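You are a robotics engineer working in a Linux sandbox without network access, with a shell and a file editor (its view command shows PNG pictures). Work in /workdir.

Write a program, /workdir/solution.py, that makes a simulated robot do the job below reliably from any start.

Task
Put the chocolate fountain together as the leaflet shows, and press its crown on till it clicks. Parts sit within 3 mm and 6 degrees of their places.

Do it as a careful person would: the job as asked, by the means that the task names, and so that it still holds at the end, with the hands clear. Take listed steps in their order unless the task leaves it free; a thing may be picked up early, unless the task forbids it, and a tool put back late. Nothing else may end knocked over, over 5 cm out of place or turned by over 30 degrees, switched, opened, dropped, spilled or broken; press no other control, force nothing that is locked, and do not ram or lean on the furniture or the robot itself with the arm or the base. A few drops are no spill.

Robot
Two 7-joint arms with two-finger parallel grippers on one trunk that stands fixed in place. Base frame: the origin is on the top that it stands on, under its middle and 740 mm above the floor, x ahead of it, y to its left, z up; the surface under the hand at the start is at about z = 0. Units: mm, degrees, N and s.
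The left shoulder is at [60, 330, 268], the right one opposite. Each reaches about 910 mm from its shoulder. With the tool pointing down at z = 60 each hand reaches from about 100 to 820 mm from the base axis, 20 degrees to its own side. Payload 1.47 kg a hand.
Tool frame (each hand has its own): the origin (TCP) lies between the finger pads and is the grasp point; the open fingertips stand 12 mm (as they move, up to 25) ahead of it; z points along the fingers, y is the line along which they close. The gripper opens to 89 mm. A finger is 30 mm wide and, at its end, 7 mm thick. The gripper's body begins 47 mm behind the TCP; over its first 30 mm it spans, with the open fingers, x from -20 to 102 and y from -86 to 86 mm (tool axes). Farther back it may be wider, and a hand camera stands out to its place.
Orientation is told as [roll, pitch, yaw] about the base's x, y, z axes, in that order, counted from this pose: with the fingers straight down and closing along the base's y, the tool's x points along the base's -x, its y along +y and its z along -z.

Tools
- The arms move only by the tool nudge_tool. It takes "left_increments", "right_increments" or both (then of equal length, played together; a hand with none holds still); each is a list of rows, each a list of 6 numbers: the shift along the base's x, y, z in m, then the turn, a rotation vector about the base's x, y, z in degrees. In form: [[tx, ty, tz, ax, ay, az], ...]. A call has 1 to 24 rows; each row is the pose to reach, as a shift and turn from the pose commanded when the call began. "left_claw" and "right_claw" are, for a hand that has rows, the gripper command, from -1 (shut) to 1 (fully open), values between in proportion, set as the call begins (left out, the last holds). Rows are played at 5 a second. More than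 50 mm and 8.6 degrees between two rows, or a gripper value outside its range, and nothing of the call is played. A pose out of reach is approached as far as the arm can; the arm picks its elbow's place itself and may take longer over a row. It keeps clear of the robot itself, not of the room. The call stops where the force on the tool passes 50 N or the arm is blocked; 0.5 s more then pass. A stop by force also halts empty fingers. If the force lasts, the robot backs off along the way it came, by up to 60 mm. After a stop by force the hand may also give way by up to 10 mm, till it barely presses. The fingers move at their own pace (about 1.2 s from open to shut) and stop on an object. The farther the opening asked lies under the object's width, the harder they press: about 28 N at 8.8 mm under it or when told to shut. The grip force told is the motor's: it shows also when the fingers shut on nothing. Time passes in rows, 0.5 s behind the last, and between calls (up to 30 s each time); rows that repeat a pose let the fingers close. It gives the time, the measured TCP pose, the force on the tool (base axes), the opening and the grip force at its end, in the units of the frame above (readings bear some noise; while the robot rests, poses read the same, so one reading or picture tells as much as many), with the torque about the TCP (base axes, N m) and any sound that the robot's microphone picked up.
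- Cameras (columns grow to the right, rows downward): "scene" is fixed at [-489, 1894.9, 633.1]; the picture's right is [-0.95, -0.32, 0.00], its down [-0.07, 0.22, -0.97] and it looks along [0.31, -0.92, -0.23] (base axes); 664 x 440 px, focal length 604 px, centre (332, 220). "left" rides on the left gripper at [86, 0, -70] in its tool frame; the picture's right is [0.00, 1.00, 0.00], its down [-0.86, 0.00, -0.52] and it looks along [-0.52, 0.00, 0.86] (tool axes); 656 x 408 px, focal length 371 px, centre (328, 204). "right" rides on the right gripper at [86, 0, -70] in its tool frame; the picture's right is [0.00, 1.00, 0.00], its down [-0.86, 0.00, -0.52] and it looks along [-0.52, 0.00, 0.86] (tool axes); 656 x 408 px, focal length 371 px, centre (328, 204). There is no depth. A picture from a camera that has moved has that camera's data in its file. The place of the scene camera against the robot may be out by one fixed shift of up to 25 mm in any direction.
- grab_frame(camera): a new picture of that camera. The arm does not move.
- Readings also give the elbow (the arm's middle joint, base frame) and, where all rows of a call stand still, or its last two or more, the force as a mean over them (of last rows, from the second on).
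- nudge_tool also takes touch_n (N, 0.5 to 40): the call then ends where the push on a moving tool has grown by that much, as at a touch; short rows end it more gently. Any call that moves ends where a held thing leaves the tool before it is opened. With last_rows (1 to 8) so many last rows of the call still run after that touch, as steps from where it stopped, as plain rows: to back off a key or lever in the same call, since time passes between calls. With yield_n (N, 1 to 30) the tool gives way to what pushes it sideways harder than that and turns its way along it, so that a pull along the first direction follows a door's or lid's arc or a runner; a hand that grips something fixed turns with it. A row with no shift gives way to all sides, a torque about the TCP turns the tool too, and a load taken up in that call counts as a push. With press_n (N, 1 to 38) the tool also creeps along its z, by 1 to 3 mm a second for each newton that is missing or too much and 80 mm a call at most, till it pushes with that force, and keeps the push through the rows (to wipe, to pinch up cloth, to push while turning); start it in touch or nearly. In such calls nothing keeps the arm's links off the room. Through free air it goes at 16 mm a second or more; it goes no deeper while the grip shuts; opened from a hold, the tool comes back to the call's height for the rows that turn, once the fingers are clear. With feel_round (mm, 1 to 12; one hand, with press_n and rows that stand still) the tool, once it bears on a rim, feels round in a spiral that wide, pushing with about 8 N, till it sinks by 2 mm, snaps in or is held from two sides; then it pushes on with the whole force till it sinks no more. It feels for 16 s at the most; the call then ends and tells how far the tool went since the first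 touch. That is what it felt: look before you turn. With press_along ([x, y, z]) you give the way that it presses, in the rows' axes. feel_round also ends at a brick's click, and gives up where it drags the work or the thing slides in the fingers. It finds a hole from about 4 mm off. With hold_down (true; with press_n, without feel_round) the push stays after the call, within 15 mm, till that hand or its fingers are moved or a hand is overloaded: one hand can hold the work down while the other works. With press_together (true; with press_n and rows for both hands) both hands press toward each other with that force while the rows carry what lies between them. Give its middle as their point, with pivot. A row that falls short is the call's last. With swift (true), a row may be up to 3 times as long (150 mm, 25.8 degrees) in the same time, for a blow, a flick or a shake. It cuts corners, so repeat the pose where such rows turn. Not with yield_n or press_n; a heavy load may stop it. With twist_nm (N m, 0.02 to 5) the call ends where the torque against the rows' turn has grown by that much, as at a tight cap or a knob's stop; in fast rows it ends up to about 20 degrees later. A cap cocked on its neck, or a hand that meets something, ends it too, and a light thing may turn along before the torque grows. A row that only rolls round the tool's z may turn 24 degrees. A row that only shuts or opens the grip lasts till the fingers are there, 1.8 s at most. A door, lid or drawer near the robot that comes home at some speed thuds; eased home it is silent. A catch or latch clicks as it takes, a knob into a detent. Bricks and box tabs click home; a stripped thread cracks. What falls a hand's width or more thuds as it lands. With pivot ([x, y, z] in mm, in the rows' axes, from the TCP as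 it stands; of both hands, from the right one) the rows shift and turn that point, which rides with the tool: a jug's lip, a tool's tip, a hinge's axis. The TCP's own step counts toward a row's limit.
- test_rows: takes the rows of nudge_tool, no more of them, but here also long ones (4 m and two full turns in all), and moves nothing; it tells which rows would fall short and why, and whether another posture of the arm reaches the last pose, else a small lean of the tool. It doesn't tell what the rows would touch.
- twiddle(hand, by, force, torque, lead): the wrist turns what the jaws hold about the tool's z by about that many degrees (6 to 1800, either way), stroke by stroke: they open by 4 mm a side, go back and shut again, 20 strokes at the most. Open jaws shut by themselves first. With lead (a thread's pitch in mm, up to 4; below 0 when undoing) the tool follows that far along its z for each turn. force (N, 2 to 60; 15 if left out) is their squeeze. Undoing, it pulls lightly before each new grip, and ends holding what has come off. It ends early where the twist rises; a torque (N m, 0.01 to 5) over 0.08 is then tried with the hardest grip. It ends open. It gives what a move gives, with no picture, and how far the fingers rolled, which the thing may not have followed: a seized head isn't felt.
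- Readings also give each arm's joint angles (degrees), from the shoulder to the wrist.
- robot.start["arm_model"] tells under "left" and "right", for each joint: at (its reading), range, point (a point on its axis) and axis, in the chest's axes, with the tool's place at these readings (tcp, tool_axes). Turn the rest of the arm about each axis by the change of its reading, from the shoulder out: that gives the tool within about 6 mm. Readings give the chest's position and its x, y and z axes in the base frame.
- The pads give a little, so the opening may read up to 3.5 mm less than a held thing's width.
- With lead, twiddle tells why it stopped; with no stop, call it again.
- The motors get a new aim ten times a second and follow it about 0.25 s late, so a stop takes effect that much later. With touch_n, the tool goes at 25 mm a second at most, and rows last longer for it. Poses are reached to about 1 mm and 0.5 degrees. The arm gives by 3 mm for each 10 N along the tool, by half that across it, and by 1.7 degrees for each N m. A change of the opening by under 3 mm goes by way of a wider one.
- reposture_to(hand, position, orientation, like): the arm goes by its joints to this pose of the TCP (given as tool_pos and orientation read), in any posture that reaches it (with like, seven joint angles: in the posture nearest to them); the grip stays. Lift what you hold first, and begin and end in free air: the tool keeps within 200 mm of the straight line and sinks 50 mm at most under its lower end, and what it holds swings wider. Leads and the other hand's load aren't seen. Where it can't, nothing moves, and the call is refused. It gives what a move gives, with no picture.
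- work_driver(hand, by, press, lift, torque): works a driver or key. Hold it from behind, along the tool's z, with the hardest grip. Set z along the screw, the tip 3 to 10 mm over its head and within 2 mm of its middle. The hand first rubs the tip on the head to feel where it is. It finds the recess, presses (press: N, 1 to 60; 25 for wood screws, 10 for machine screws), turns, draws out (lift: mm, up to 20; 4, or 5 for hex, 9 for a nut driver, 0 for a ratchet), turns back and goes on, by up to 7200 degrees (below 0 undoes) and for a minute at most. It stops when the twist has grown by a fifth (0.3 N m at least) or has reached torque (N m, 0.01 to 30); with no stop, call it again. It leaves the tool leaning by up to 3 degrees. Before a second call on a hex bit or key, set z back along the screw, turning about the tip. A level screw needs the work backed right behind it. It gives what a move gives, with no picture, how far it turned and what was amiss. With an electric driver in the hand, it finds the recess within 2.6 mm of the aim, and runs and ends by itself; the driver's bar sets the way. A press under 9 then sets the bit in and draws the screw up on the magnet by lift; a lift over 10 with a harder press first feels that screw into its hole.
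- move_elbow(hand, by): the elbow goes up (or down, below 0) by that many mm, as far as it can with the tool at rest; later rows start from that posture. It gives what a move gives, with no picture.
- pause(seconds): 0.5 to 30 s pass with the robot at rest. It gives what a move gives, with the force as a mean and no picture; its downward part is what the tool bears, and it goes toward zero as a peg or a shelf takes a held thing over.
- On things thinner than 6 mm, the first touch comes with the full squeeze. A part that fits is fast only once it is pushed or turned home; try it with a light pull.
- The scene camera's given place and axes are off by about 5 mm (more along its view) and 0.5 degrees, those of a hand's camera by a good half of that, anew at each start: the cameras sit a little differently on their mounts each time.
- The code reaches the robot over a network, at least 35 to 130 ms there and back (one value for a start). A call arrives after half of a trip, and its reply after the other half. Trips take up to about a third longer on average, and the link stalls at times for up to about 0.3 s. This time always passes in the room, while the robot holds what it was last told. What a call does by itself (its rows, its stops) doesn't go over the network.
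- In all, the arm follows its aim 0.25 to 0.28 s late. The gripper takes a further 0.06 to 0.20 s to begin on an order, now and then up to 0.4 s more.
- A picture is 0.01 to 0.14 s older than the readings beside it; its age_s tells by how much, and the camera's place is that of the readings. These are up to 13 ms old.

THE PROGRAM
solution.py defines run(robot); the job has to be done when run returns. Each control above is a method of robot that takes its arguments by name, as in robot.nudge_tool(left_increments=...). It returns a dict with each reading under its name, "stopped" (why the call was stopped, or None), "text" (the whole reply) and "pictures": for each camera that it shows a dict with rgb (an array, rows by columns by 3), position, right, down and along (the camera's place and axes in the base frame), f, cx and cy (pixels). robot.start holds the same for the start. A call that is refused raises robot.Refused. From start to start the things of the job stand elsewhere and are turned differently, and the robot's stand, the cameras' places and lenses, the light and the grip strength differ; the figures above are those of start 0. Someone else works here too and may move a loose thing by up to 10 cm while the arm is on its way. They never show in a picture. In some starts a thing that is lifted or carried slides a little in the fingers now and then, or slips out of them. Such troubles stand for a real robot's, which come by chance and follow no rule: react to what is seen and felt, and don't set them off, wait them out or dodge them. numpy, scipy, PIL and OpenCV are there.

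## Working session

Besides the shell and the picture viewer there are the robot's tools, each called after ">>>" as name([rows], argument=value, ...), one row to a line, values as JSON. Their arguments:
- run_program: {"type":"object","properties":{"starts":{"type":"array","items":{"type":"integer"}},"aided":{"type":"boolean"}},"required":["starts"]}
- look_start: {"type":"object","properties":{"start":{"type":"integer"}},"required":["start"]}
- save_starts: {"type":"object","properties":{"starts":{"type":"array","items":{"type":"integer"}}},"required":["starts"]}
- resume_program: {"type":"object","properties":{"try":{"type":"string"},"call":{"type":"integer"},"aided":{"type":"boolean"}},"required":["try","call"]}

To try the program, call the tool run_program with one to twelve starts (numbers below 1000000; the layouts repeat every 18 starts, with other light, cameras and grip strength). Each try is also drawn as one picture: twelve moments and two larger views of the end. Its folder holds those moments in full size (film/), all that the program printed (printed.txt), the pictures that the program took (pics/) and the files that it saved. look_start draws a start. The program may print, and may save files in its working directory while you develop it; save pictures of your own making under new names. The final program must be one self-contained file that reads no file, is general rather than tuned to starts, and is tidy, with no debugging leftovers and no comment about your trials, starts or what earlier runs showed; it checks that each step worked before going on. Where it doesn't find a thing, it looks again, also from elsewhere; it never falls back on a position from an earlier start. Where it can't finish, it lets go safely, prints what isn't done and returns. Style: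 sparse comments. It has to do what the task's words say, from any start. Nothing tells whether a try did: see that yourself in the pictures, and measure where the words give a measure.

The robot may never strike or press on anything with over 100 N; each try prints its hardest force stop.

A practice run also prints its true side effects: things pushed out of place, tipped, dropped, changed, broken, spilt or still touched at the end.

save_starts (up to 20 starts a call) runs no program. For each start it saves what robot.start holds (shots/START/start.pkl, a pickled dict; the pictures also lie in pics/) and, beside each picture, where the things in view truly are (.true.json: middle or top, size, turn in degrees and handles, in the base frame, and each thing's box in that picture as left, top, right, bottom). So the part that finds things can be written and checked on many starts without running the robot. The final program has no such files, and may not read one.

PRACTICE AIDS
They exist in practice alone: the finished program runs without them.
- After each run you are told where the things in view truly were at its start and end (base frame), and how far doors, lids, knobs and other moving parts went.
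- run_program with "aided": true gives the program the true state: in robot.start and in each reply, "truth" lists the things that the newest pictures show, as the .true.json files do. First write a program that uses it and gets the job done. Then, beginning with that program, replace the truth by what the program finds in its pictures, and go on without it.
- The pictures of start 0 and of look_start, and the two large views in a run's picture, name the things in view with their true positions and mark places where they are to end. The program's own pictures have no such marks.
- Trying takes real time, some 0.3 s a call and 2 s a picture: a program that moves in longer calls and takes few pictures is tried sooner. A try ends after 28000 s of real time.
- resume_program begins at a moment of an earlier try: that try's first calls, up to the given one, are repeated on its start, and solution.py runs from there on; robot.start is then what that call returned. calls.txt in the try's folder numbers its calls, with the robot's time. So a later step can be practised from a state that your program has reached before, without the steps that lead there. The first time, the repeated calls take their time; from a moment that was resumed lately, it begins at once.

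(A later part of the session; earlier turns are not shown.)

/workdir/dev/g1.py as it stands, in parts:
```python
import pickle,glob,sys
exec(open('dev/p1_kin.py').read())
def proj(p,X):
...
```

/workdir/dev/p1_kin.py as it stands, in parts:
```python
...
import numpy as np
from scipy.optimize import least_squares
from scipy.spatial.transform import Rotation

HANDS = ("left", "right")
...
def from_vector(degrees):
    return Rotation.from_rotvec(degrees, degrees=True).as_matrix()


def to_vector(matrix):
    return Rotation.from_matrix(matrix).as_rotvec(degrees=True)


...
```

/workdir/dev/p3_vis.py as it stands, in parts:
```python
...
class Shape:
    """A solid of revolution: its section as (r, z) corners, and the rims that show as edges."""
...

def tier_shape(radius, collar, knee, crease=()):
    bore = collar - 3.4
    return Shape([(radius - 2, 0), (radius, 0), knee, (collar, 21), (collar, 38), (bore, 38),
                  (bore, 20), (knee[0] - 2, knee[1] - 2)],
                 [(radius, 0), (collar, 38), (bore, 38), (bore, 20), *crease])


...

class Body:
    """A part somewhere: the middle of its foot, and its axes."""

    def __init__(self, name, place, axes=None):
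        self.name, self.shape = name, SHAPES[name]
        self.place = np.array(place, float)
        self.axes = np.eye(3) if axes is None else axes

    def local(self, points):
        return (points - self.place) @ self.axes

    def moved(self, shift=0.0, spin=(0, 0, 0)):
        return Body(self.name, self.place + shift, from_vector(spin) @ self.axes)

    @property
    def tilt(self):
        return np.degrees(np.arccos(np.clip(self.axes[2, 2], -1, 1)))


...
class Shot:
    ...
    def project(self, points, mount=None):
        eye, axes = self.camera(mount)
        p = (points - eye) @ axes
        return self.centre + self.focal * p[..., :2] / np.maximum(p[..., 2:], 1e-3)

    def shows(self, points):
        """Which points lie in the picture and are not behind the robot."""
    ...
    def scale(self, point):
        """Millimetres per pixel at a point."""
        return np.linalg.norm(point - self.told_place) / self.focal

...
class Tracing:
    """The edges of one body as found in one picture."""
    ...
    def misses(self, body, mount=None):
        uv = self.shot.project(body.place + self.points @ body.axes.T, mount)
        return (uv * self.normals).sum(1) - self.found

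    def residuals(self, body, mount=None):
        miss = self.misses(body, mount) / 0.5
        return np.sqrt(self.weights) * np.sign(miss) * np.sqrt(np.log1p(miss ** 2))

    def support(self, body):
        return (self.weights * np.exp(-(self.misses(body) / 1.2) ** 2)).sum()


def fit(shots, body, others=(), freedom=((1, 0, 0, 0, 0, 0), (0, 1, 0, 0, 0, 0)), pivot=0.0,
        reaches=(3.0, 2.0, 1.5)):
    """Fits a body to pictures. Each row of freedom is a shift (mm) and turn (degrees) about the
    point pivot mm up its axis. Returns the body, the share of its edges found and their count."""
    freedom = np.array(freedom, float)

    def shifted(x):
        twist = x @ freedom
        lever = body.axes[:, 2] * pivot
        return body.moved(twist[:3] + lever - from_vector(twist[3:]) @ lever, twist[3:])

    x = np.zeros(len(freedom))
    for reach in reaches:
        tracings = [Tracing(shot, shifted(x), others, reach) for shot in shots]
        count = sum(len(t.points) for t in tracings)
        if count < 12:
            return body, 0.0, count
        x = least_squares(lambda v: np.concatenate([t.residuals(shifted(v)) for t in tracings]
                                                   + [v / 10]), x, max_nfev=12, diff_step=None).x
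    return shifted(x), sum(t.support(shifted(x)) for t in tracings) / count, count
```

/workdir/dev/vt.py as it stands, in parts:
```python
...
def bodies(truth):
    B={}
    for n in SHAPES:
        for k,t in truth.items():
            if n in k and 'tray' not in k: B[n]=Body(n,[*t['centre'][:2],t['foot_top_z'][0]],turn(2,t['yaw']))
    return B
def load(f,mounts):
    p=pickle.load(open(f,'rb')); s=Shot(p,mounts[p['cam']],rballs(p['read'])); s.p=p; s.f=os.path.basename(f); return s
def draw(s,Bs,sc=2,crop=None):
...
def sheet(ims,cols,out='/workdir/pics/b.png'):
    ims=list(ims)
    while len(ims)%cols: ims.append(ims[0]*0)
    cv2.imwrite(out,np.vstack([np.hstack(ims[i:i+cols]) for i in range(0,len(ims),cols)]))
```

View /workdir/pics/b.png

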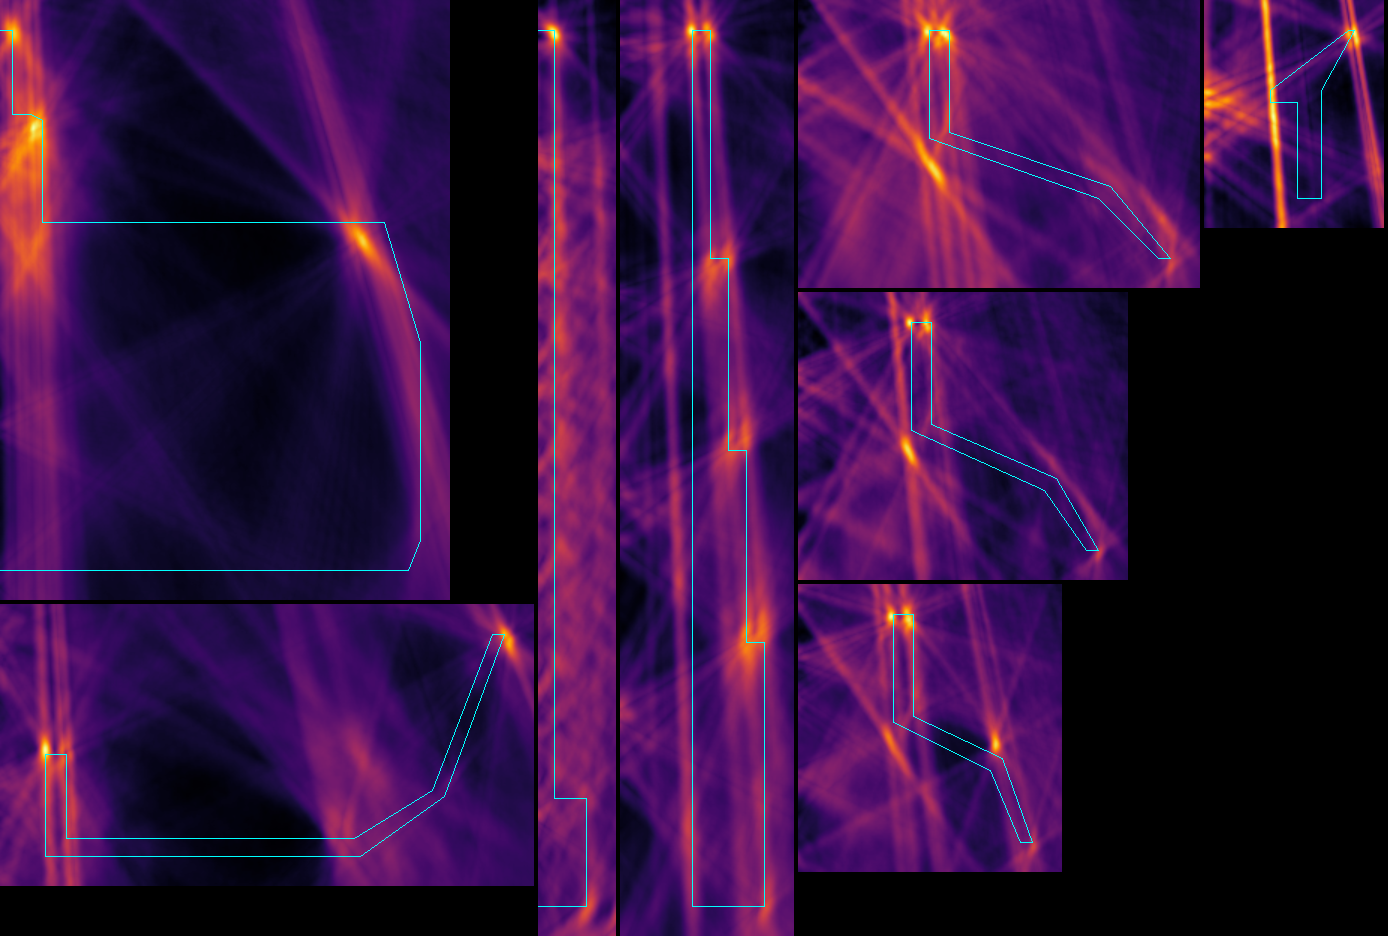

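```bash
cd /workdir; python3 - <<'E'
s=open('dev/p3_vis.py').read()
a=s.index('def tier_shape');b=s.index('class Body')
s=s[:a]+'''def tier_shape(radius, bore, knee, *creases):
    collar = bore + 3.3
    return Shape([(radius - 2, 0), (radius, 0), knee, (collar, 23), (collar, 38), (bore, 38),
                  (bore, 16), (knee[0] - 3, knee[1] - 3)],
                 [(radius, 0), (collar - 0.2, 37.6), (bore, 38), (bore, 16), *creases])


SHAPES = {
    "base": Shape([(0, 0), (70, 0), (72, 4), (72, 28), (69, 44), (62, 56), (9, 56), (9, 72.5),
                   (7.5, 74), (4, 74), (4, 90), (0, 90)], [(62, 56), (70, 0), (9, 56), (7.5, 74)]),
    "basin": Shape([(9.5, 0), (60, 0), (76, 12), (86, 37), (84, 37), (74, 13), (59, 3), (13, 3),
                    (13, 18), (9.5, 18)], [(86, 36.7), (12.6, 17.5), (9.5, 18)]),
    "auger": Shape([(0, 0), (10, 0), (10, 18), (4.9, 18), (4.9, 146), (0, 146)],
                   [(4.7, 145.5), (10, 18), (10, 0)], flight=(12, 18, 22, 126)),
    "column": Shape([(14, 0), (26, 0), (26, 46), (23, 46), (23, 78), (20, 78), (20, 110), (17, 110),
                     (17, 146), (14, 146)],
                    [(16.7, 146), (13.8, 146), (20, 109), (23, 77), (26, 45), (26, 0)]),
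    "large tier": tier_shape(64, 23.5, (55, 14)),
    "medium tier": tier_shape(52, 20.5, (44, 15)),
    "small tier": tier_shape(41, 17.5, (34.8, 16), (34.8, 16)),
    "crown": Shape([(17.5, 0), (21, 0), (21, 18), (27, 28), (26, 28), (13.3, 18), (13.3, 14),
                    (17.5, 14)], [(27, 27.6), (13.3, 14), (21, 0)]),
}


'''+s[b:]
a=s.index('    def residuals');b=s.index('    def support')
s=s[:a]+s[b:]
a=s.index('def fit(')
s=s[:a]+'''def solve(misses, weights, x, spread, width):
    """Robust least squares for a nearly linear problem; spread is the prior on each unknown."""
    miss = misses(x)
    slope = np.stack([(misses(x + 0.05 * e) - miss) / 0.05 for e in np.eye(len(x))], 1)
    # Neighbouring edge points err alike, so each counts as if it were two pixels unsure.
    prior, step = 4.0 / np.square(spread), np.zeros(len(x))
    for k in np.geomspace(3, 1, 10):
        w = weights / (1 + ((miss + slope @ step) / (k * width)) ** 2)
        step = -np.linalg.solve(slope.T @ (slope * w[:, None]) + np.diag(prior),
                                slope.T @ (w * miss) + prior * x)
    return x + step


LEVEL = np.eye(6)[:2]


def fit(shots, body, others=(), freedom=LEVEL, pivot=0.0, reaches=(3.0, 2.0, 1.5)):
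    """Fits a body to pictures. Each row of freedom is a shift (mm) and turn (degrees) about the
    point pivot mm up its axis. Returns the body, the share of its edges found and their count."""
    def shifted(x):
        twist = x @ freedom
        lever = body.axes[:, 2] * pivot
        return body.moved(twist[:3] + lever - from_vector(twist[3:]) @ lever, twist[3:])

    x = np.zeros(len(freedom))
    for reach in reaches:
        tracings = [Tracing(shot, shifted(x), others, reach) for shot in shots]
        count = sum(len(t.points) for t in tracings)
        if count < 12:
            return body, 0.0, count
        x = solve(lambda v: np.concatenate([t.misses(shifted(v)) for t in tracings]),
                  np.concatenate([t.weights for t in tracings]), x, np.full(len(x), 10.0), reach / 3)
    return shifted(x), sum(t.support(shifted(x)) for t in tracings) / count, count
'''
open('dev/p3_vis.py','w').write(s)
k=open('dev/p1_kin.py').read().replace('from scipy.optimize import least_squares\n','')
open('dev/p1_kin.py','w').write(k)
E
cat > dev/t3.py <<'E'
exec(open('dev/vt.py').read())
M={h:np.zeros(6) for h in HANDS}
S=[load(f,M) for f in sorted(glob.glob('runs/006_start10/0*.pkl'))[8:49]]
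B=bodies(S[0].p['truth']);B0=dict(B)
B['auger']=B['auger'].moved(0,(0,0,-55))
names=list(B)
def unpack(x): 
    return {h:x[6*i:6*i+6] for i,h in enumerate(HANDS)},{n:B[n].moved([*x[13+2*i:15+2*i],0],(0,0,x[12]*10 if n=='auger' else 0)) for i,n in enumerate(names)}
for it,reach in enumerate((7,5,4,3,2,1.5)):
    T=[(n,Tracing(s,B[n],B.values(),reach)) for s in S for n in names if s.shows((B[n].place+[0,0,20])[None]).all() and s.scale(B[n].place)<1.1]
    def res(x):
        m,b=unpack(x)
        return np.concatenate([t.misses(b[n],m[t.shot.p['cam']]) for n,t in T])
    x=solve(res,np.concatenate([t.weights for n,t in T]),np.r_[M['left'],M['right'],np.zeros(1+2*len(names))],np.r_[[3,3,3,.5,.5,.5]*2,np.full(17,10.)],reach/3)
    m,b=unpack(x);B.update(b)
    for h in HANDS: M[h][:]=m[h]
    print(M,sum(t.support(B[n]) for n,t in T)/sum(len(t.points) for n,t in T))
for n in B: print(n,B[n].place-B0[n].place)
print(to_vector(B['auger'].axes@B0['auger'].axes.T))
pickle.dump((M,{n:(b.place,b.axes) for n,b in B.items()}),open('dev/cal6.pkl','wb'))
T=[(n,Tracing(s,B[n],B.values(),2.5)) for s in S for n in names if s.shows((B[n].place+[0,0,20])[None]).all() and s.scale(B[n].place)<.9]
for n in names:
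    rows=[]
    for m,t in T:
        if m!=n: continue
        b=B[n];P=t.points;r=np.hypot(P[:,0],P[:,1]);f=lambda P:(t.shot.project(b.place+P@b.axes.T)*t.normals).sum(1)
        rows.append(np.c_[r,P[:,2],t.misses(b),t.weights,(f(P+.1*P*[1,1,0]/r[:,None])-f(P))*10,(f(P+[0,0,.1])-f(P))*10])
    D=np.vstack(rows);used=np.zeros(len(D),bool)
    for r,z in b.shape.rims:
        k=(abs(D[:,0]-r)<1e-3)&(abs(D[:,1]-z)<1e-3);used|=k;d=D[k]
        x=solve(lambda v:d[:,2]+d[:,4:6]@v,d[:,3],np.zeros(2),np.array([3,3.]),.6)
        print(n,(float(r),float(z)),'->',x+[r,z],'n',len(d),'sup',round((d[:,3]*np.exp(-((d[:,2]+d[:,4:6]@x)/1.2)**2)).mean(),2))
    sec=b.shape.section
    for p,q in zip(sec[:-1],sec[1:]):
        k=~used&(D[:,1]>p[1])&(D[:,1]<q[1])&(abs(D[:,0]-np.interp(D[:,1],[p[1],q[1]],[p[0],q[0]]))<.01);used|=k;d=D[k]
        if len(d)>5:
            x=solve(lambda v:d[:,2]+d[:,4:5]@v,d[:,3],np.zeros(1),np.array([3.]),.6)
            print('   side',p,q,'dr',x,'n',len(d),'sup',round((d[:,3]*np.exp(-((d[:,2]+d[:,4:5]@x)/1.2)**2)).mean(),2))
    d=D[~used]
    if len(d)>5: print('   rest',solve(lambda v:d[:,2]+d[:,4:6]@v,d[:,3],np.zeros(2),np.array([3,3.]),.6),len(d))
ims=[]
for s in S:
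    n=[k for k in B if s.f[4:-4] in k][0]
    b,q,c=fit([s],B[n],B.values());print(s.f,(b.place-B[n].place)[:2],round(q,2),end=' | ')
    if int(s.f[:3]) in (9,13,18,22,25,27,31,36,37,41,42,46): ims.append(draw(s,[B[n]],1.6,150))
sheet(ims,4)
E
time python3 dev/t3.py
```

```text
{'left': array([ 0.96,  1.03, -0.53,  0.14,  0.35, -0.24]), 'right': array([ 0.17, -1.24,  2.62, -0.39,  0.13,  0.01])} 0.37278078462707315
{'left': array([ 2.41,  1.13, -0.36,  0.14,  0.23, -0.3 ]), 'right': array([ 0.19, -1.57,  3.38, -0.49,  0.16,  0.03])} 0.48421188421248085
{'left': array([ 3.24,  1.12, -0.38,  0.14,  0.11, -0.31]), 'right': array([ 0.29, -1.61,  3.5 , -0.5 ,  0.13,  0.05])} 0.5110439047871843
{'left': array([ 3.37,  1.05, -0.41,  0.14,  0.1 , -0.31]), 'right': array([ 0.35, -1.58,  3.51, -0.5 ,  0.11,  0.05])} 0.5269234602496325
{'left': array([ 3.38,  0.89, -0.44,  0.11,  0.11, -0.3 ]), 'right': array([ 0.4 , -1.55,  3.44, -0.49,  0.1 ,  0.05])} 0.5402923042981956
{'left': array([ 3.4 ,  0.73, -0.51,  0.09,  0.11, -0.28]), 'right': array([ 0.48, -1.56,  3.38, -0.49,  0.09,  0.05])} 0.5438256606850298
base [ 0.2  -0.53  0.  ]
basin [0.55 0.65 0.  ]
auger [ 0.68 -0.19  0.  ]
column [0.49 0.02 0.  ]
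large tier [-0.49 -0.26  0.  ]
medium tier [ 0.11 -1.13  0.  ]
small tier [-0.15 -0.05  0.  ]
crown [-0.82 -0.16  0.  ]
[  0.     0.   -37.34]
base (62.0, 56.0) -> [62.   55.23] n 1401 sup 0.55
base (70.0, 0.0) -> [69.46 -0.93] n 123 sup 0.3
base (9.0, 56.0) -> [ 8.74 55.68] n 88 sup 0.6
base (7.5, 74.0) -> [ 7.55 74.06] n 150 sup 0.52
   side [72.  4.] [72. 28.] dr [-0.31] n 120 sup 0.53
   side [72. 28.] [69. 44.] dr [-0.08] n 78 sup 0.52
   side [69. 44.] [62. 56.] dr [-0.48] n 64 sup 0.61
   side [ 9. 56.] [ 9.  72.5] dr [-0.08] n 91 sup 0.43
   side [ 4. 74.] [ 4. 90.] dr [0.09] n 78 sup 0.32
basin (86.0, 36.7) -> [86.01 36.94] n 1232 sup 0.69
basin (12.6, 17.5) -> [12.52 17.98] n 199 sup 0.5
basin (9.5, 18.0) -> [ 9.39 17.95] n 153 sup 0.71
   side [76. 12.] [86. 37.] dr [-0.11] n 41 sup 0.36
   side [13.  3.] [13. 18.] dr [0.27] n 60 sup 0.53
auger (4.7, 145.5) -> [  4.71 145.25] n 69 sup 0.59
auger (10.0, 18.0) -> [ 9.9  18.23] n 108 sup 0.43
auger (10.0, 0.0) -> [10.27 -0.3 ] n 98 sup 0.58
   side [10.  0.] [10. 18.] dr [0.32] n 93 sup 0.47
   side [ 4.9 18. ] [  4.9 146. ] dr [0.02] n 288 sup 0.55
   rest [ 0.16 -0.01] 798
column (16.7, 146.0) -> [ 16.53 145.93] n 174 sup 0.7
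column (13.8, 146.0) -> [ 13.8  146.19] n 146 sup 0.77
column (20.0, 109.0) -> [ 19.67 108.85] n 176 sup 0.49
column (23.0, 77.0) -> [22.85 77.62] n 230 sup 0.54
column (26.0, 45.0) -> [25.58 45.38] n 273 sup 0.54
column (26.0, 0.0) -> [25.78 -0.22] n 172 sup 0.66
   side [26.  0.] [26. 46.] dr [-0.12] n 224 sup 0.39
   side [23. 46.] [23. 78.] dr [-0.14] n 146 sup 0.49
   side [20. 78.] [ 20. 110.] dr [-0.02] n 137 sup 0.51
   side [ 17. 110.] [ 17. 146.] dr [-0.06] n 92 sup 0.56
large tier (64.0, 0.0) -> [64.05 -0.87] n 687 sup 0.47
large tier (26.6, 37.6) -> [26.3  37.28] n 394 sup 0.57
large tier (23.5, 38.0) -> [23.53 37.77] n 352 sup 0.59
large tier (23.5, 16.0) -> [23.87 15.29] n 161 sup 0.56
   side [64.  0.] [55. 14.] dr [-0.96] n 58 sup 0.46
   side [26.8 23. ] [26.8 38. ] dr [-0.56] n 53 sup 0.54
medium tier (52.0, 0.0) -> [51.98 -0.41] n 881 sup 0.59
medium tier (23.6, 37.6) -> [23.34 37.43] n 572 sup 0.54
medium tier (20.5, 38.0) -> [20.49 37.81] n 511 sup 0.6
medium tier (20.5, 16.0) -> [20.41 16.24] n 188 sup 0.76
   side [52.  0.] [44. 15.] dr [-0.06] n 94 sup 0.36
   side [23.8 23. ] [23.8 38. ] dr [-0.28] n 101 sup 0.48
small tier (41.0, 0.0) -> [40.97 -0.17] n 780 sup 0.65
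small tier (20.6, 37.6) -> [20.34 37.38] n 603 sup 0.58
small tier (17.5, 38.0) -> [17.47 37.86] n 538 sup 0.59
small tier (17.5, 16.0) -> [17.36 16.37] n 149 sup 0.74
small tier (34.8, 16.0) -> [34.73 16.54] n 826 sup 0.62
   side [41.  0.] [34.8 16. ] dr [-0.04] n 125 sup 0.46
   side [34.8 16. ] [20.8 23. ] dr [0.19] n 14 sup 0.76
   side [20.8 23. ] [20.8 38. ] dr [-0.35] n 115 sup 0.51
crown (27.0, 27.6) -> [27.   27.18] n 232 sup 0.67
crown (13.3, 14.0) -> [13.51 13.14] n 67 sup 0.76
crown (21.0, 0.0) -> [21.52 -0.58] n 57 sup 0.43
   side [21.  0.] [21. 18.] dr [0.64] n 26 sup 0.17
   side [21. 18.] [27. 28.] dr [0.27] n 20 sup 0.48
009_large.pkl [0.15 0.01] 0.64 | 010_large.pkl [-0.35  0.08] 0.64 | 011_large.pkl [ 0.3 -1.1] 0.74 | 012_large.pkl [-0.45  0.93] 0.64 | 013_large.pkl [0.87 1.65] 0.68 | 014_medium.pkl [-0.13 -0.21] 0.66 | 015_medium.pkl [-0.27  0.3 ] 0.67 | 016_medium.pkl [0.34 0.26] 0.66 | 017_medium.pkl [ 0.35 -0.41] 0.72 | 018_medium.pkl [ 0.49 -0.72] 0.74 | 019_small.pkl [-0.22 -0.01] 0.74 | 020_small.pkl [-0.05  0.06] 0.76 | 021_small.pkl [0.37 0.02] 0.8 | 022_small.pkl [0.08 0.61] 0.58 | 023_small.pkl [ 0.77 -1.  ] 0.66 | 024_crown.pkl [ 0.05 -0.  ] 0.93 | 025_crown.pkl [-0.17  1.84] 0.61 | 026_crown.pkl [-0.    2.58] 0.56 | 027_base.pkl [-0.45 -1.04] 0.62 | 028_base.pkl [0.23 0.98] 0.56 | 029_base.pkl [-1.78 -0.78] 0.77 | 030_base.pkl [ 0.29 -0.67] 0.49 | 031_base.pkl [-0.43 -0.87] 0.46 | 032_basin.pkl [-0.04  0.01] 0.73 | 033_basin.pkl [0.34 0.84] 0.59 | 034_basin.pkl [0.14 0.52] 0.83 | 035_basin.pkl [-0.1  -0.18] 0.7 | 036_basin.pkl [-0.01 -0.77] 0.65 | 037_auger.pkl [-0.36  0.05] 0.53 | 038_auger.pkl [-0.11 -0.28] 0.54 | 039_auger.pkl [-0.19 -0.42] 0.43 | 040_auger.pkl [ 0.14 -0.55] 0.62 | 041_auger.pkl [0.53 0.94] 0.64 | 042_column.pkl [-0.04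  0.5 ] 0.64 | 043_column.pkl [ 0.11 -0.26] 0.64 | 044_column.pkl [0.1  0.34] 0.65 | 045_column.pkl [0.79 0.26] 0.6 | 046_column.pkl [ 0.52 -0.15] 0.6 | 047_base.pkl [ 0.48 -0.17] 0.63 | 048_base.pkl [0.59 0.68] 0.63 | 049_base.pkl [-0.35  0.47] 0.77 | 
real	0m7.190s
user	0m7.676s
sys	0m0.336s
```

View /workdir/pics/b.png

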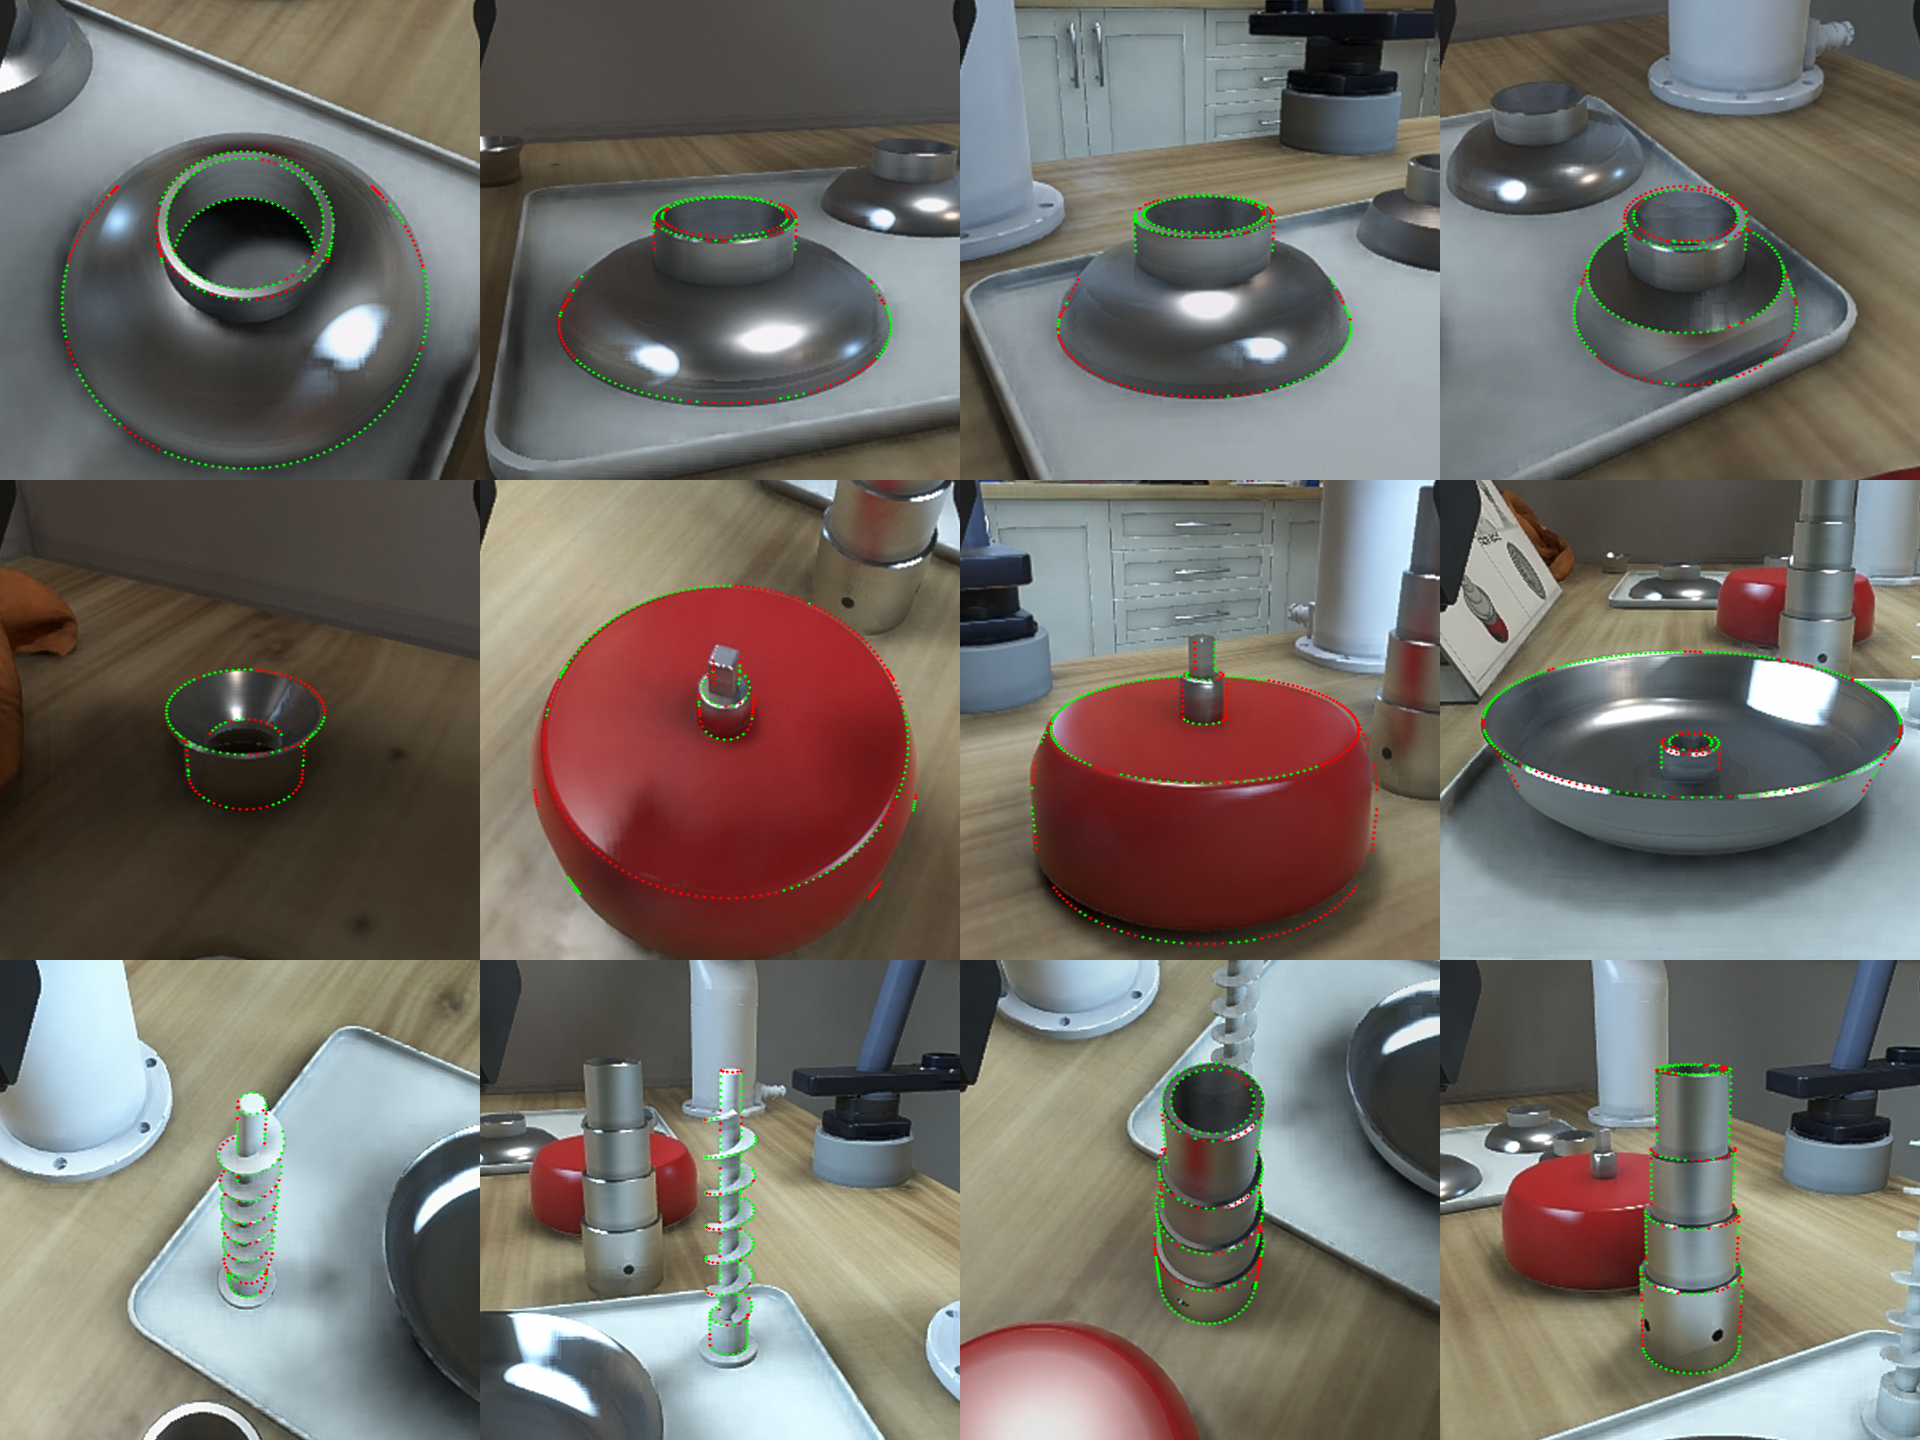

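```bash
cd /workdir; ls -la . dev runs; cat dev/p1_kin.py
```

```text
.:
total 52
drwxr-xr-x  7 agent agent  4096 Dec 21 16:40 .
drwxr-xr-x 22 root  root   4096 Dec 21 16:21 ..
drwxr-xr-x  2 agent agent  4096 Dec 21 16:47 dev
drwxr-xr-x  2 agent agent  4096 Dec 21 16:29 pics
drwxr-xr-x  7 agent agent  4096 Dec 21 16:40 runs
drwxr-xr-x 20 agent agent  4096 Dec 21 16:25 shots
-rw-r--r--  1 agent agent 19783 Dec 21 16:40 solution.py
drwxr-xr-x  3 agent agent  4096 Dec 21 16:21 start0
-rw-r--r--  1 agent agent   901 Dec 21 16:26 tab.py

dev:
total 96
drwxr-xr-x 2 agent agent  4096 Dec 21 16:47 .
drwxr-xr-x 7 agent agent  4096 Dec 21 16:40 ..
-rw-r--r-- 1 agent agent  1659 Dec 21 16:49 cal6.pkl
-rw-r--r-- 1 agent agent   593 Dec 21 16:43 crop.py
-rw-r--r-- 1 agent agent  1597 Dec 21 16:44 g1.py
-rw-r--r-- 1 agent agent  1026 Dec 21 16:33 k1.py
-rw-r--r-- 1 agent agent  2270 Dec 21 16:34 k2.py
-rw-r--r-- 1 agent agent  2088 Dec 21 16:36 k3.py
-rw-r--r-- 1 agent agent  2269 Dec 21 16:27 lib0.py
-rw-r--r-- 1 agent agent   750 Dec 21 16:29 mont.py
-rw-r--r-- 1 agent agent  8717 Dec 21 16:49 p1_kin.py
-rw-r--r-- 1 agent agent  5669 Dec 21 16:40 p2_plan.py
-rw-r--r-- 1 agent agent 13506 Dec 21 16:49 p3_vis.py
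-rw-r--r-- 1 agent agent   946 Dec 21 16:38 t1.py
-rw-r--r-- 1 agent agent   722 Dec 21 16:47 t2.py
-rw-r--r-- 1 agent agent  2800 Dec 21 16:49 t3.py
-rw-r--r-- 1 agent agent  1596 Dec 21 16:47 vt.py
-rw-r--r-- 1 agent agent  3971 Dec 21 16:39 x_bot.py

runs:
total 28
drwxr-xr-x 7 agent agent 4096 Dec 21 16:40 .
drwxr-xr-x 7 agent agent 4096 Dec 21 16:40 ..
drwxr-xr-x 3 agent agent 4096 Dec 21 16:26 002_start1
drwxr-xr-x 4 agent agent 4096 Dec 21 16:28 003_start1
drwxr-xr-x 4 agent agent 4096 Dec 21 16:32 004_start7
drwxr-xr-x 4 agent agent 4096 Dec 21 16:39 005_start10
drwxr-xr-x 4 agent agent 4096 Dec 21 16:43 006_start10
"""Assembles the chocolate fountain: basin, auger, column, three tiers, crown."""
import itertools

import cv2
import numpy as np
from scipy.spatial.transform import Rotation

HANDS = ("left", "right")
UP = np.array([0.0, 0.0, 1.0])
TOOL_DOWN = np.diag([-1.0, 1.0, -1.0])


class Trouble(Exception):
    """A step could not be done."""


# ---------------------------------------------------------------- geometry

def turn(axis, angle):
    """Rotation matrices about the x, y or z axis (0, 1, 2); the angle is in degrees."""
    a = np.radians(np.asarray(angle, float))
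    i, j = (axis + 1) % 3, (axis + 2) % 3
    m = np.zeros(a.shape + (3, 3))
    m[..., axis, axis] = 1
    m[..., i, i] = m[..., j, j] = np.cos(a)
    m[..., j, i] = np.sin(a)
    m[..., i, j] = -np.sin(a)
    return m


def from_vector(degrees):
    return Rotation.from_rotvec(degrees, degrees=True).as_matrix()


def to_vector(matrix):
    return Rotation.from_matrix(matrix).as_rotvec(degrees=True)


def attitude(yaw, lean=0.0):
    """Tool axes; a positive lean tips the hand toward its camera's side."""
    return turn(2, yaw) @ TOOL_DOWN @ turn(1, -lean)


def unit(v):
    return v / np.maximum(np.linalg.norm(v, axis=-1, keepdims=True), 1e-9)


def wrap(angle, period=360.0):
    return (angle + period / 2) % period - period / 2


def beads(a, b, radius, spacing=0.9):
    """Spheres (x, y, z, r) that fill the capsule from a to b."""
    n = int(np.ceil(np.linalg.norm(np.subtract(a, b)) / (spacing * radius))) + 1
    return np.c_[np.linspace(a, b, n), np.full(n, radius)]


# -------------------------------------------------------------- kinematics

# The right arm with all joints at zero, from its shoulder; the left arm is its mirror image.
JOINT_POINTS = np.array([[0, 0, 0], [0, 0, 0], [0, 0, 293], [52.5, 0, 293],
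                         [-25, 0, 635.5], [-25, 0, 635.5], [-101, 0, 732.5]])
JOINT_AXES = (2, 1, 2, 1, 2, 1, 2)
TCP_POINT = np.array([-101, 0, 882.4])
TCP_AXES = np.diag([-1.0, -1.0, 1.0])
LINK_CAPSULES = [
    (0, (0, 0, -250), (0, 0, -110), 50), (1, (0, 0, -70), (0, 0, 0), 49),
    (1, (0, 35, 0), (0, 75, 0), 50), (2, (0, 80, 40), (0, 80, 120), 46),
    (2, (0, 40, 120), (0, 0, 120), 49), (2, (0, 0, 160), (0, 0, 200), 49),
    (3, (10, 0, 240), (45, 15, 293), 52), (3, (52, -30, 293), (52, -70, 293), 49),
    (4, (30, -75, 325), (-25, -75, 390), 44), (4, (-25, -35, 390), (-25, 0, 390), 47),
    (4, (-25, 0, 435), (-25, 0, 480), 47), (5, (-25, -25, 520), (-25, -55, 560), 38),
    (5, (-25, -58, 598), (-25, -58, 635), 40), (5, (-25, -15, 635), (-25, 35, 635), 44),
    (6, (-63, 20, 635), (-101, 0, 635), 44), (6, (-101, 0, 675), (-101, 0, 730), 42)]
LINK_BALLS = np.vstack([beads(a, b, r) for _, a, b, r in LINK_CAPSULES])
LINK_OF_BALL = np.concatenate([[k] * len(beads(a, b, r)) for k, a, b, r in LINK_CAPSULES])
MAST = np.vstack([beads((0, 0, 20), (0, 0, 80), 54), beads((-70, 0, 115), (50, 0, 115), 33),
                  beads((0, 0, 135), (-138, 0, 735), 28, 1.2), [[-100, 0, 850, 110]]])


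def tip_reach(gap):
    """How far the fingertips stand ahead of the TCP at this opening."""
    return 25.0 - 13.0 * (gap / 89.0) ** 2.5


def hand_balls(gap):
    """Spheres round the gripper and its camera, in the tool frame."""
    tip = tip_reach(gap)
    balls = [beads((0, 0, -120), (0, 0, -112), 42), beads((0, -28, -92), (0, 28, -92), 30),
             beads((0, -30, -68), (0, 30, -68), 21), [[86, 0, -72, 21]],
             beads((78, 0, -92), (45, 0, -135), 13, 1.4)]
    for s in (-1, 1):
        y = s * (gap / 2 + 7)
        balls += [beads((x, y, tip - 8), (x, y + 3 * s, tip - 44), 8, 1.5) for x in (-8, 8)]
        balls.append(beads((0, y + 12 * s, tip - 62), (0, s * (gap / 4 + 42), -72), 20))
    return np.vstack(balls)


class Arm:
    def __init__(self, side, start):
        model = start["arm_model"][side]
        self.mirror = np.array([1.0, -1.0 if side == "left" else 1.0, 1.0])
        self.flip = np.outer(self.mirror, self.mirror)
        self.shoulder = np.add(model["point"][0], start["chest position"])
        self.low, self.high = np.array(model["range"]).T

    def frames(self, q):
        q = np.atleast_2d(q)
        rot, shift = [np.tile(np.eye(3), (len(q), 1, 1))], [np.zeros((len(q), 3))]
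        for point, axis, angle in zip(JOINT_POINTS, JOINT_AXES, q.T):
            rot.append(rot[-1] @ turn(axis, angle))
            shift.append(shift[-1] + (rot[-2] - rot[-1]) @ point)
        return np.stack(rot, 1), np.stack(shift, 1)

    def tool(self, q, frames=None):
        rot, shift = frames or self.frames(q)
        place = (rot[:, 7] @ TCP_POINT + shift[:, 7]) * self.mirror + self.shoulder
        return place, rot[:, 7] @ TCP_AXES * self.flip

    def balls(self, q, on_tool):
        """Centres (postures, balls, 3) and radii of the links' spheres, then the tool's."""
        rot, shift = frames = self.frames(q)
        links = np.einsum("nbij,bj->nbi", rot[:, LINK_OF_BALL], LINK_BALLS[:, :3])
        links = (links + shift[:, LINK_OF_BALL]) * self.mirror + self.shoulder
        place, axes = self.tool(q, frames)
        hand = place[:, None] + on_tool[:, :3] @ axes.transpose(0, 2, 1)
        return np.concatenate([links, hand], 1), np.r_[LINK_BALLS[:, 3], on_tool[:, 3]]

    def postures(self, place, axes, step=8.0):
        """All postures for a tool pose, with the last joint in steps."""
        q7 = np.arange(self.low[6] + 15, self.high[6] - 14, step)
        r6 = (axes * self.flip) @ TCP_AXES @ turn(2, -q7)
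        wrist = (place - self.shoulder) * self.mirror - r6 @ (TCP_POINT - JOINT_POINTS[5])
        upper, fore = JOINT_POINTS[3], JOINT_POINTS[5] - JOINT_POINTS[3]
        bend = ((wrist ** 2).sum(1) - upper @ upper - fore @ fore) / (
            2 * np.linalg.norm(upper) * np.linalg.norm(fore))
        q4 = np.degrees(np.arctan2(upper[0], upper[2]) - np.arctan2(fore[0], fore[2])
                        + np.arccos(np.clip(bend, -1, 1)))
        r34 = turn(1, q4)
        w3, w = unit(upper + r34 @ fore), unit(wrist)
        n3 = np.cross([0, 1, 0], w3)
        lean = (w * r6[:, :, 1]).sum(1)
        across = r6[:, :, 1] - lean[:, None] * w
        swing = -(r34[:, :, 2] * w3).sum(1) * lean / (
            (r34[:, :, 2] * n3).sum(1) * np.linalg.norm(across, axis=1) + 1e-9)
        valid = (np.abs(bend) < 0.97) & (np.abs(swing) < 1)
        swing = np.clip(swing, -1, 1)[:, None]
        found = []
        for side in (1, -1):
            n = swing * unit(across) + side * np.sqrt(1 - swing ** 2) * np.cross(w, unit(across))
            r3 = np.stack([n, np.cross(w, n), w], 2) @ np.stack([n3, np.cross(w3, n3), w3], 1)
            r56 = (r3 @ r34).transpose(0, 2, 1) @ r6
            q5 = np.arctan2(-r56[:, 0, 1], r56[:, 1, 1])
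            q6 = np.arctan2(-r56[:, 2, 0], r56[:, 2, 2])
            for s in (1, -1):
                q123 = [np.arctan2(s * r3[:, 1, 2], s * r3[:, 0, 2]),
                        s * np.arccos(np.clip(r3[:, 2, 2], -1, 1)),
                        np.arctan2(s * r3[:, 2, 1], -s * r3[:, 2, 0])]
                found.append(np.c_[np.degrees(q123).T, q4, np.degrees([q5, q6]).T, q7][valid])
        found = np.vstack(found)
        return found[self.slack(found) > 8]

    def slack(self, q):
        return np.minimum(q - self.low, self.high - q).min(-1)

    def follow(self, q, place, axes, steps=4):
        """The postures (postures, steps, 7) passed when the tool goes straight to a pose."""
        q = np.array(np.atleast_2d(q), float)
        here, facing = self.tool(q)
        spin = to_vector(axes @ facing.transpose(0, 2, 1))
        passed = []
        for k in range(1, steps + 1):
            aim = here + (place - here) * k / steps
            aim_axes = from_vector(spin * k / steps) @ facing
            for _ in range(3):
                rot, shift = frames = self.frames(q)
                p, r = self.tool(q, frames)
                error = np.c_[(aim - p) * self.mirror / 300, self.mirror * self.mirror[1]
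                              * np.radians(to_vector(aim_axes @ r.transpose(0, 2, 1)))]
                hinge = np.stack([rot[:, i, :, a] for i, a in enumerate(JOINT_AXES)], 1)
                pivot = np.einsum("nbij,bj->nbi", rot[:, :7], JOINT_POINTS) + shift[:, :7]
                lever = ((p - self.shoulder) * self.mirror)[:, None] - pivot
                jac = np.concatenate([np.cross(hinge, lever) / 300, hinge], 2)
                gram = jac.transpose(0, 2, 1) @ jac + 1e-4 * np.eye(6)
                q += np.degrees(jac @ np.linalg.solve(gram, error[..., None]))[..., 0]
            passed.append(q.copy())
        passed = np.stack(passed, 1)
        passed[np.linalg.norm(self.tool(q)[0] - place, axis=1) > 2] = 999
        return passed
```

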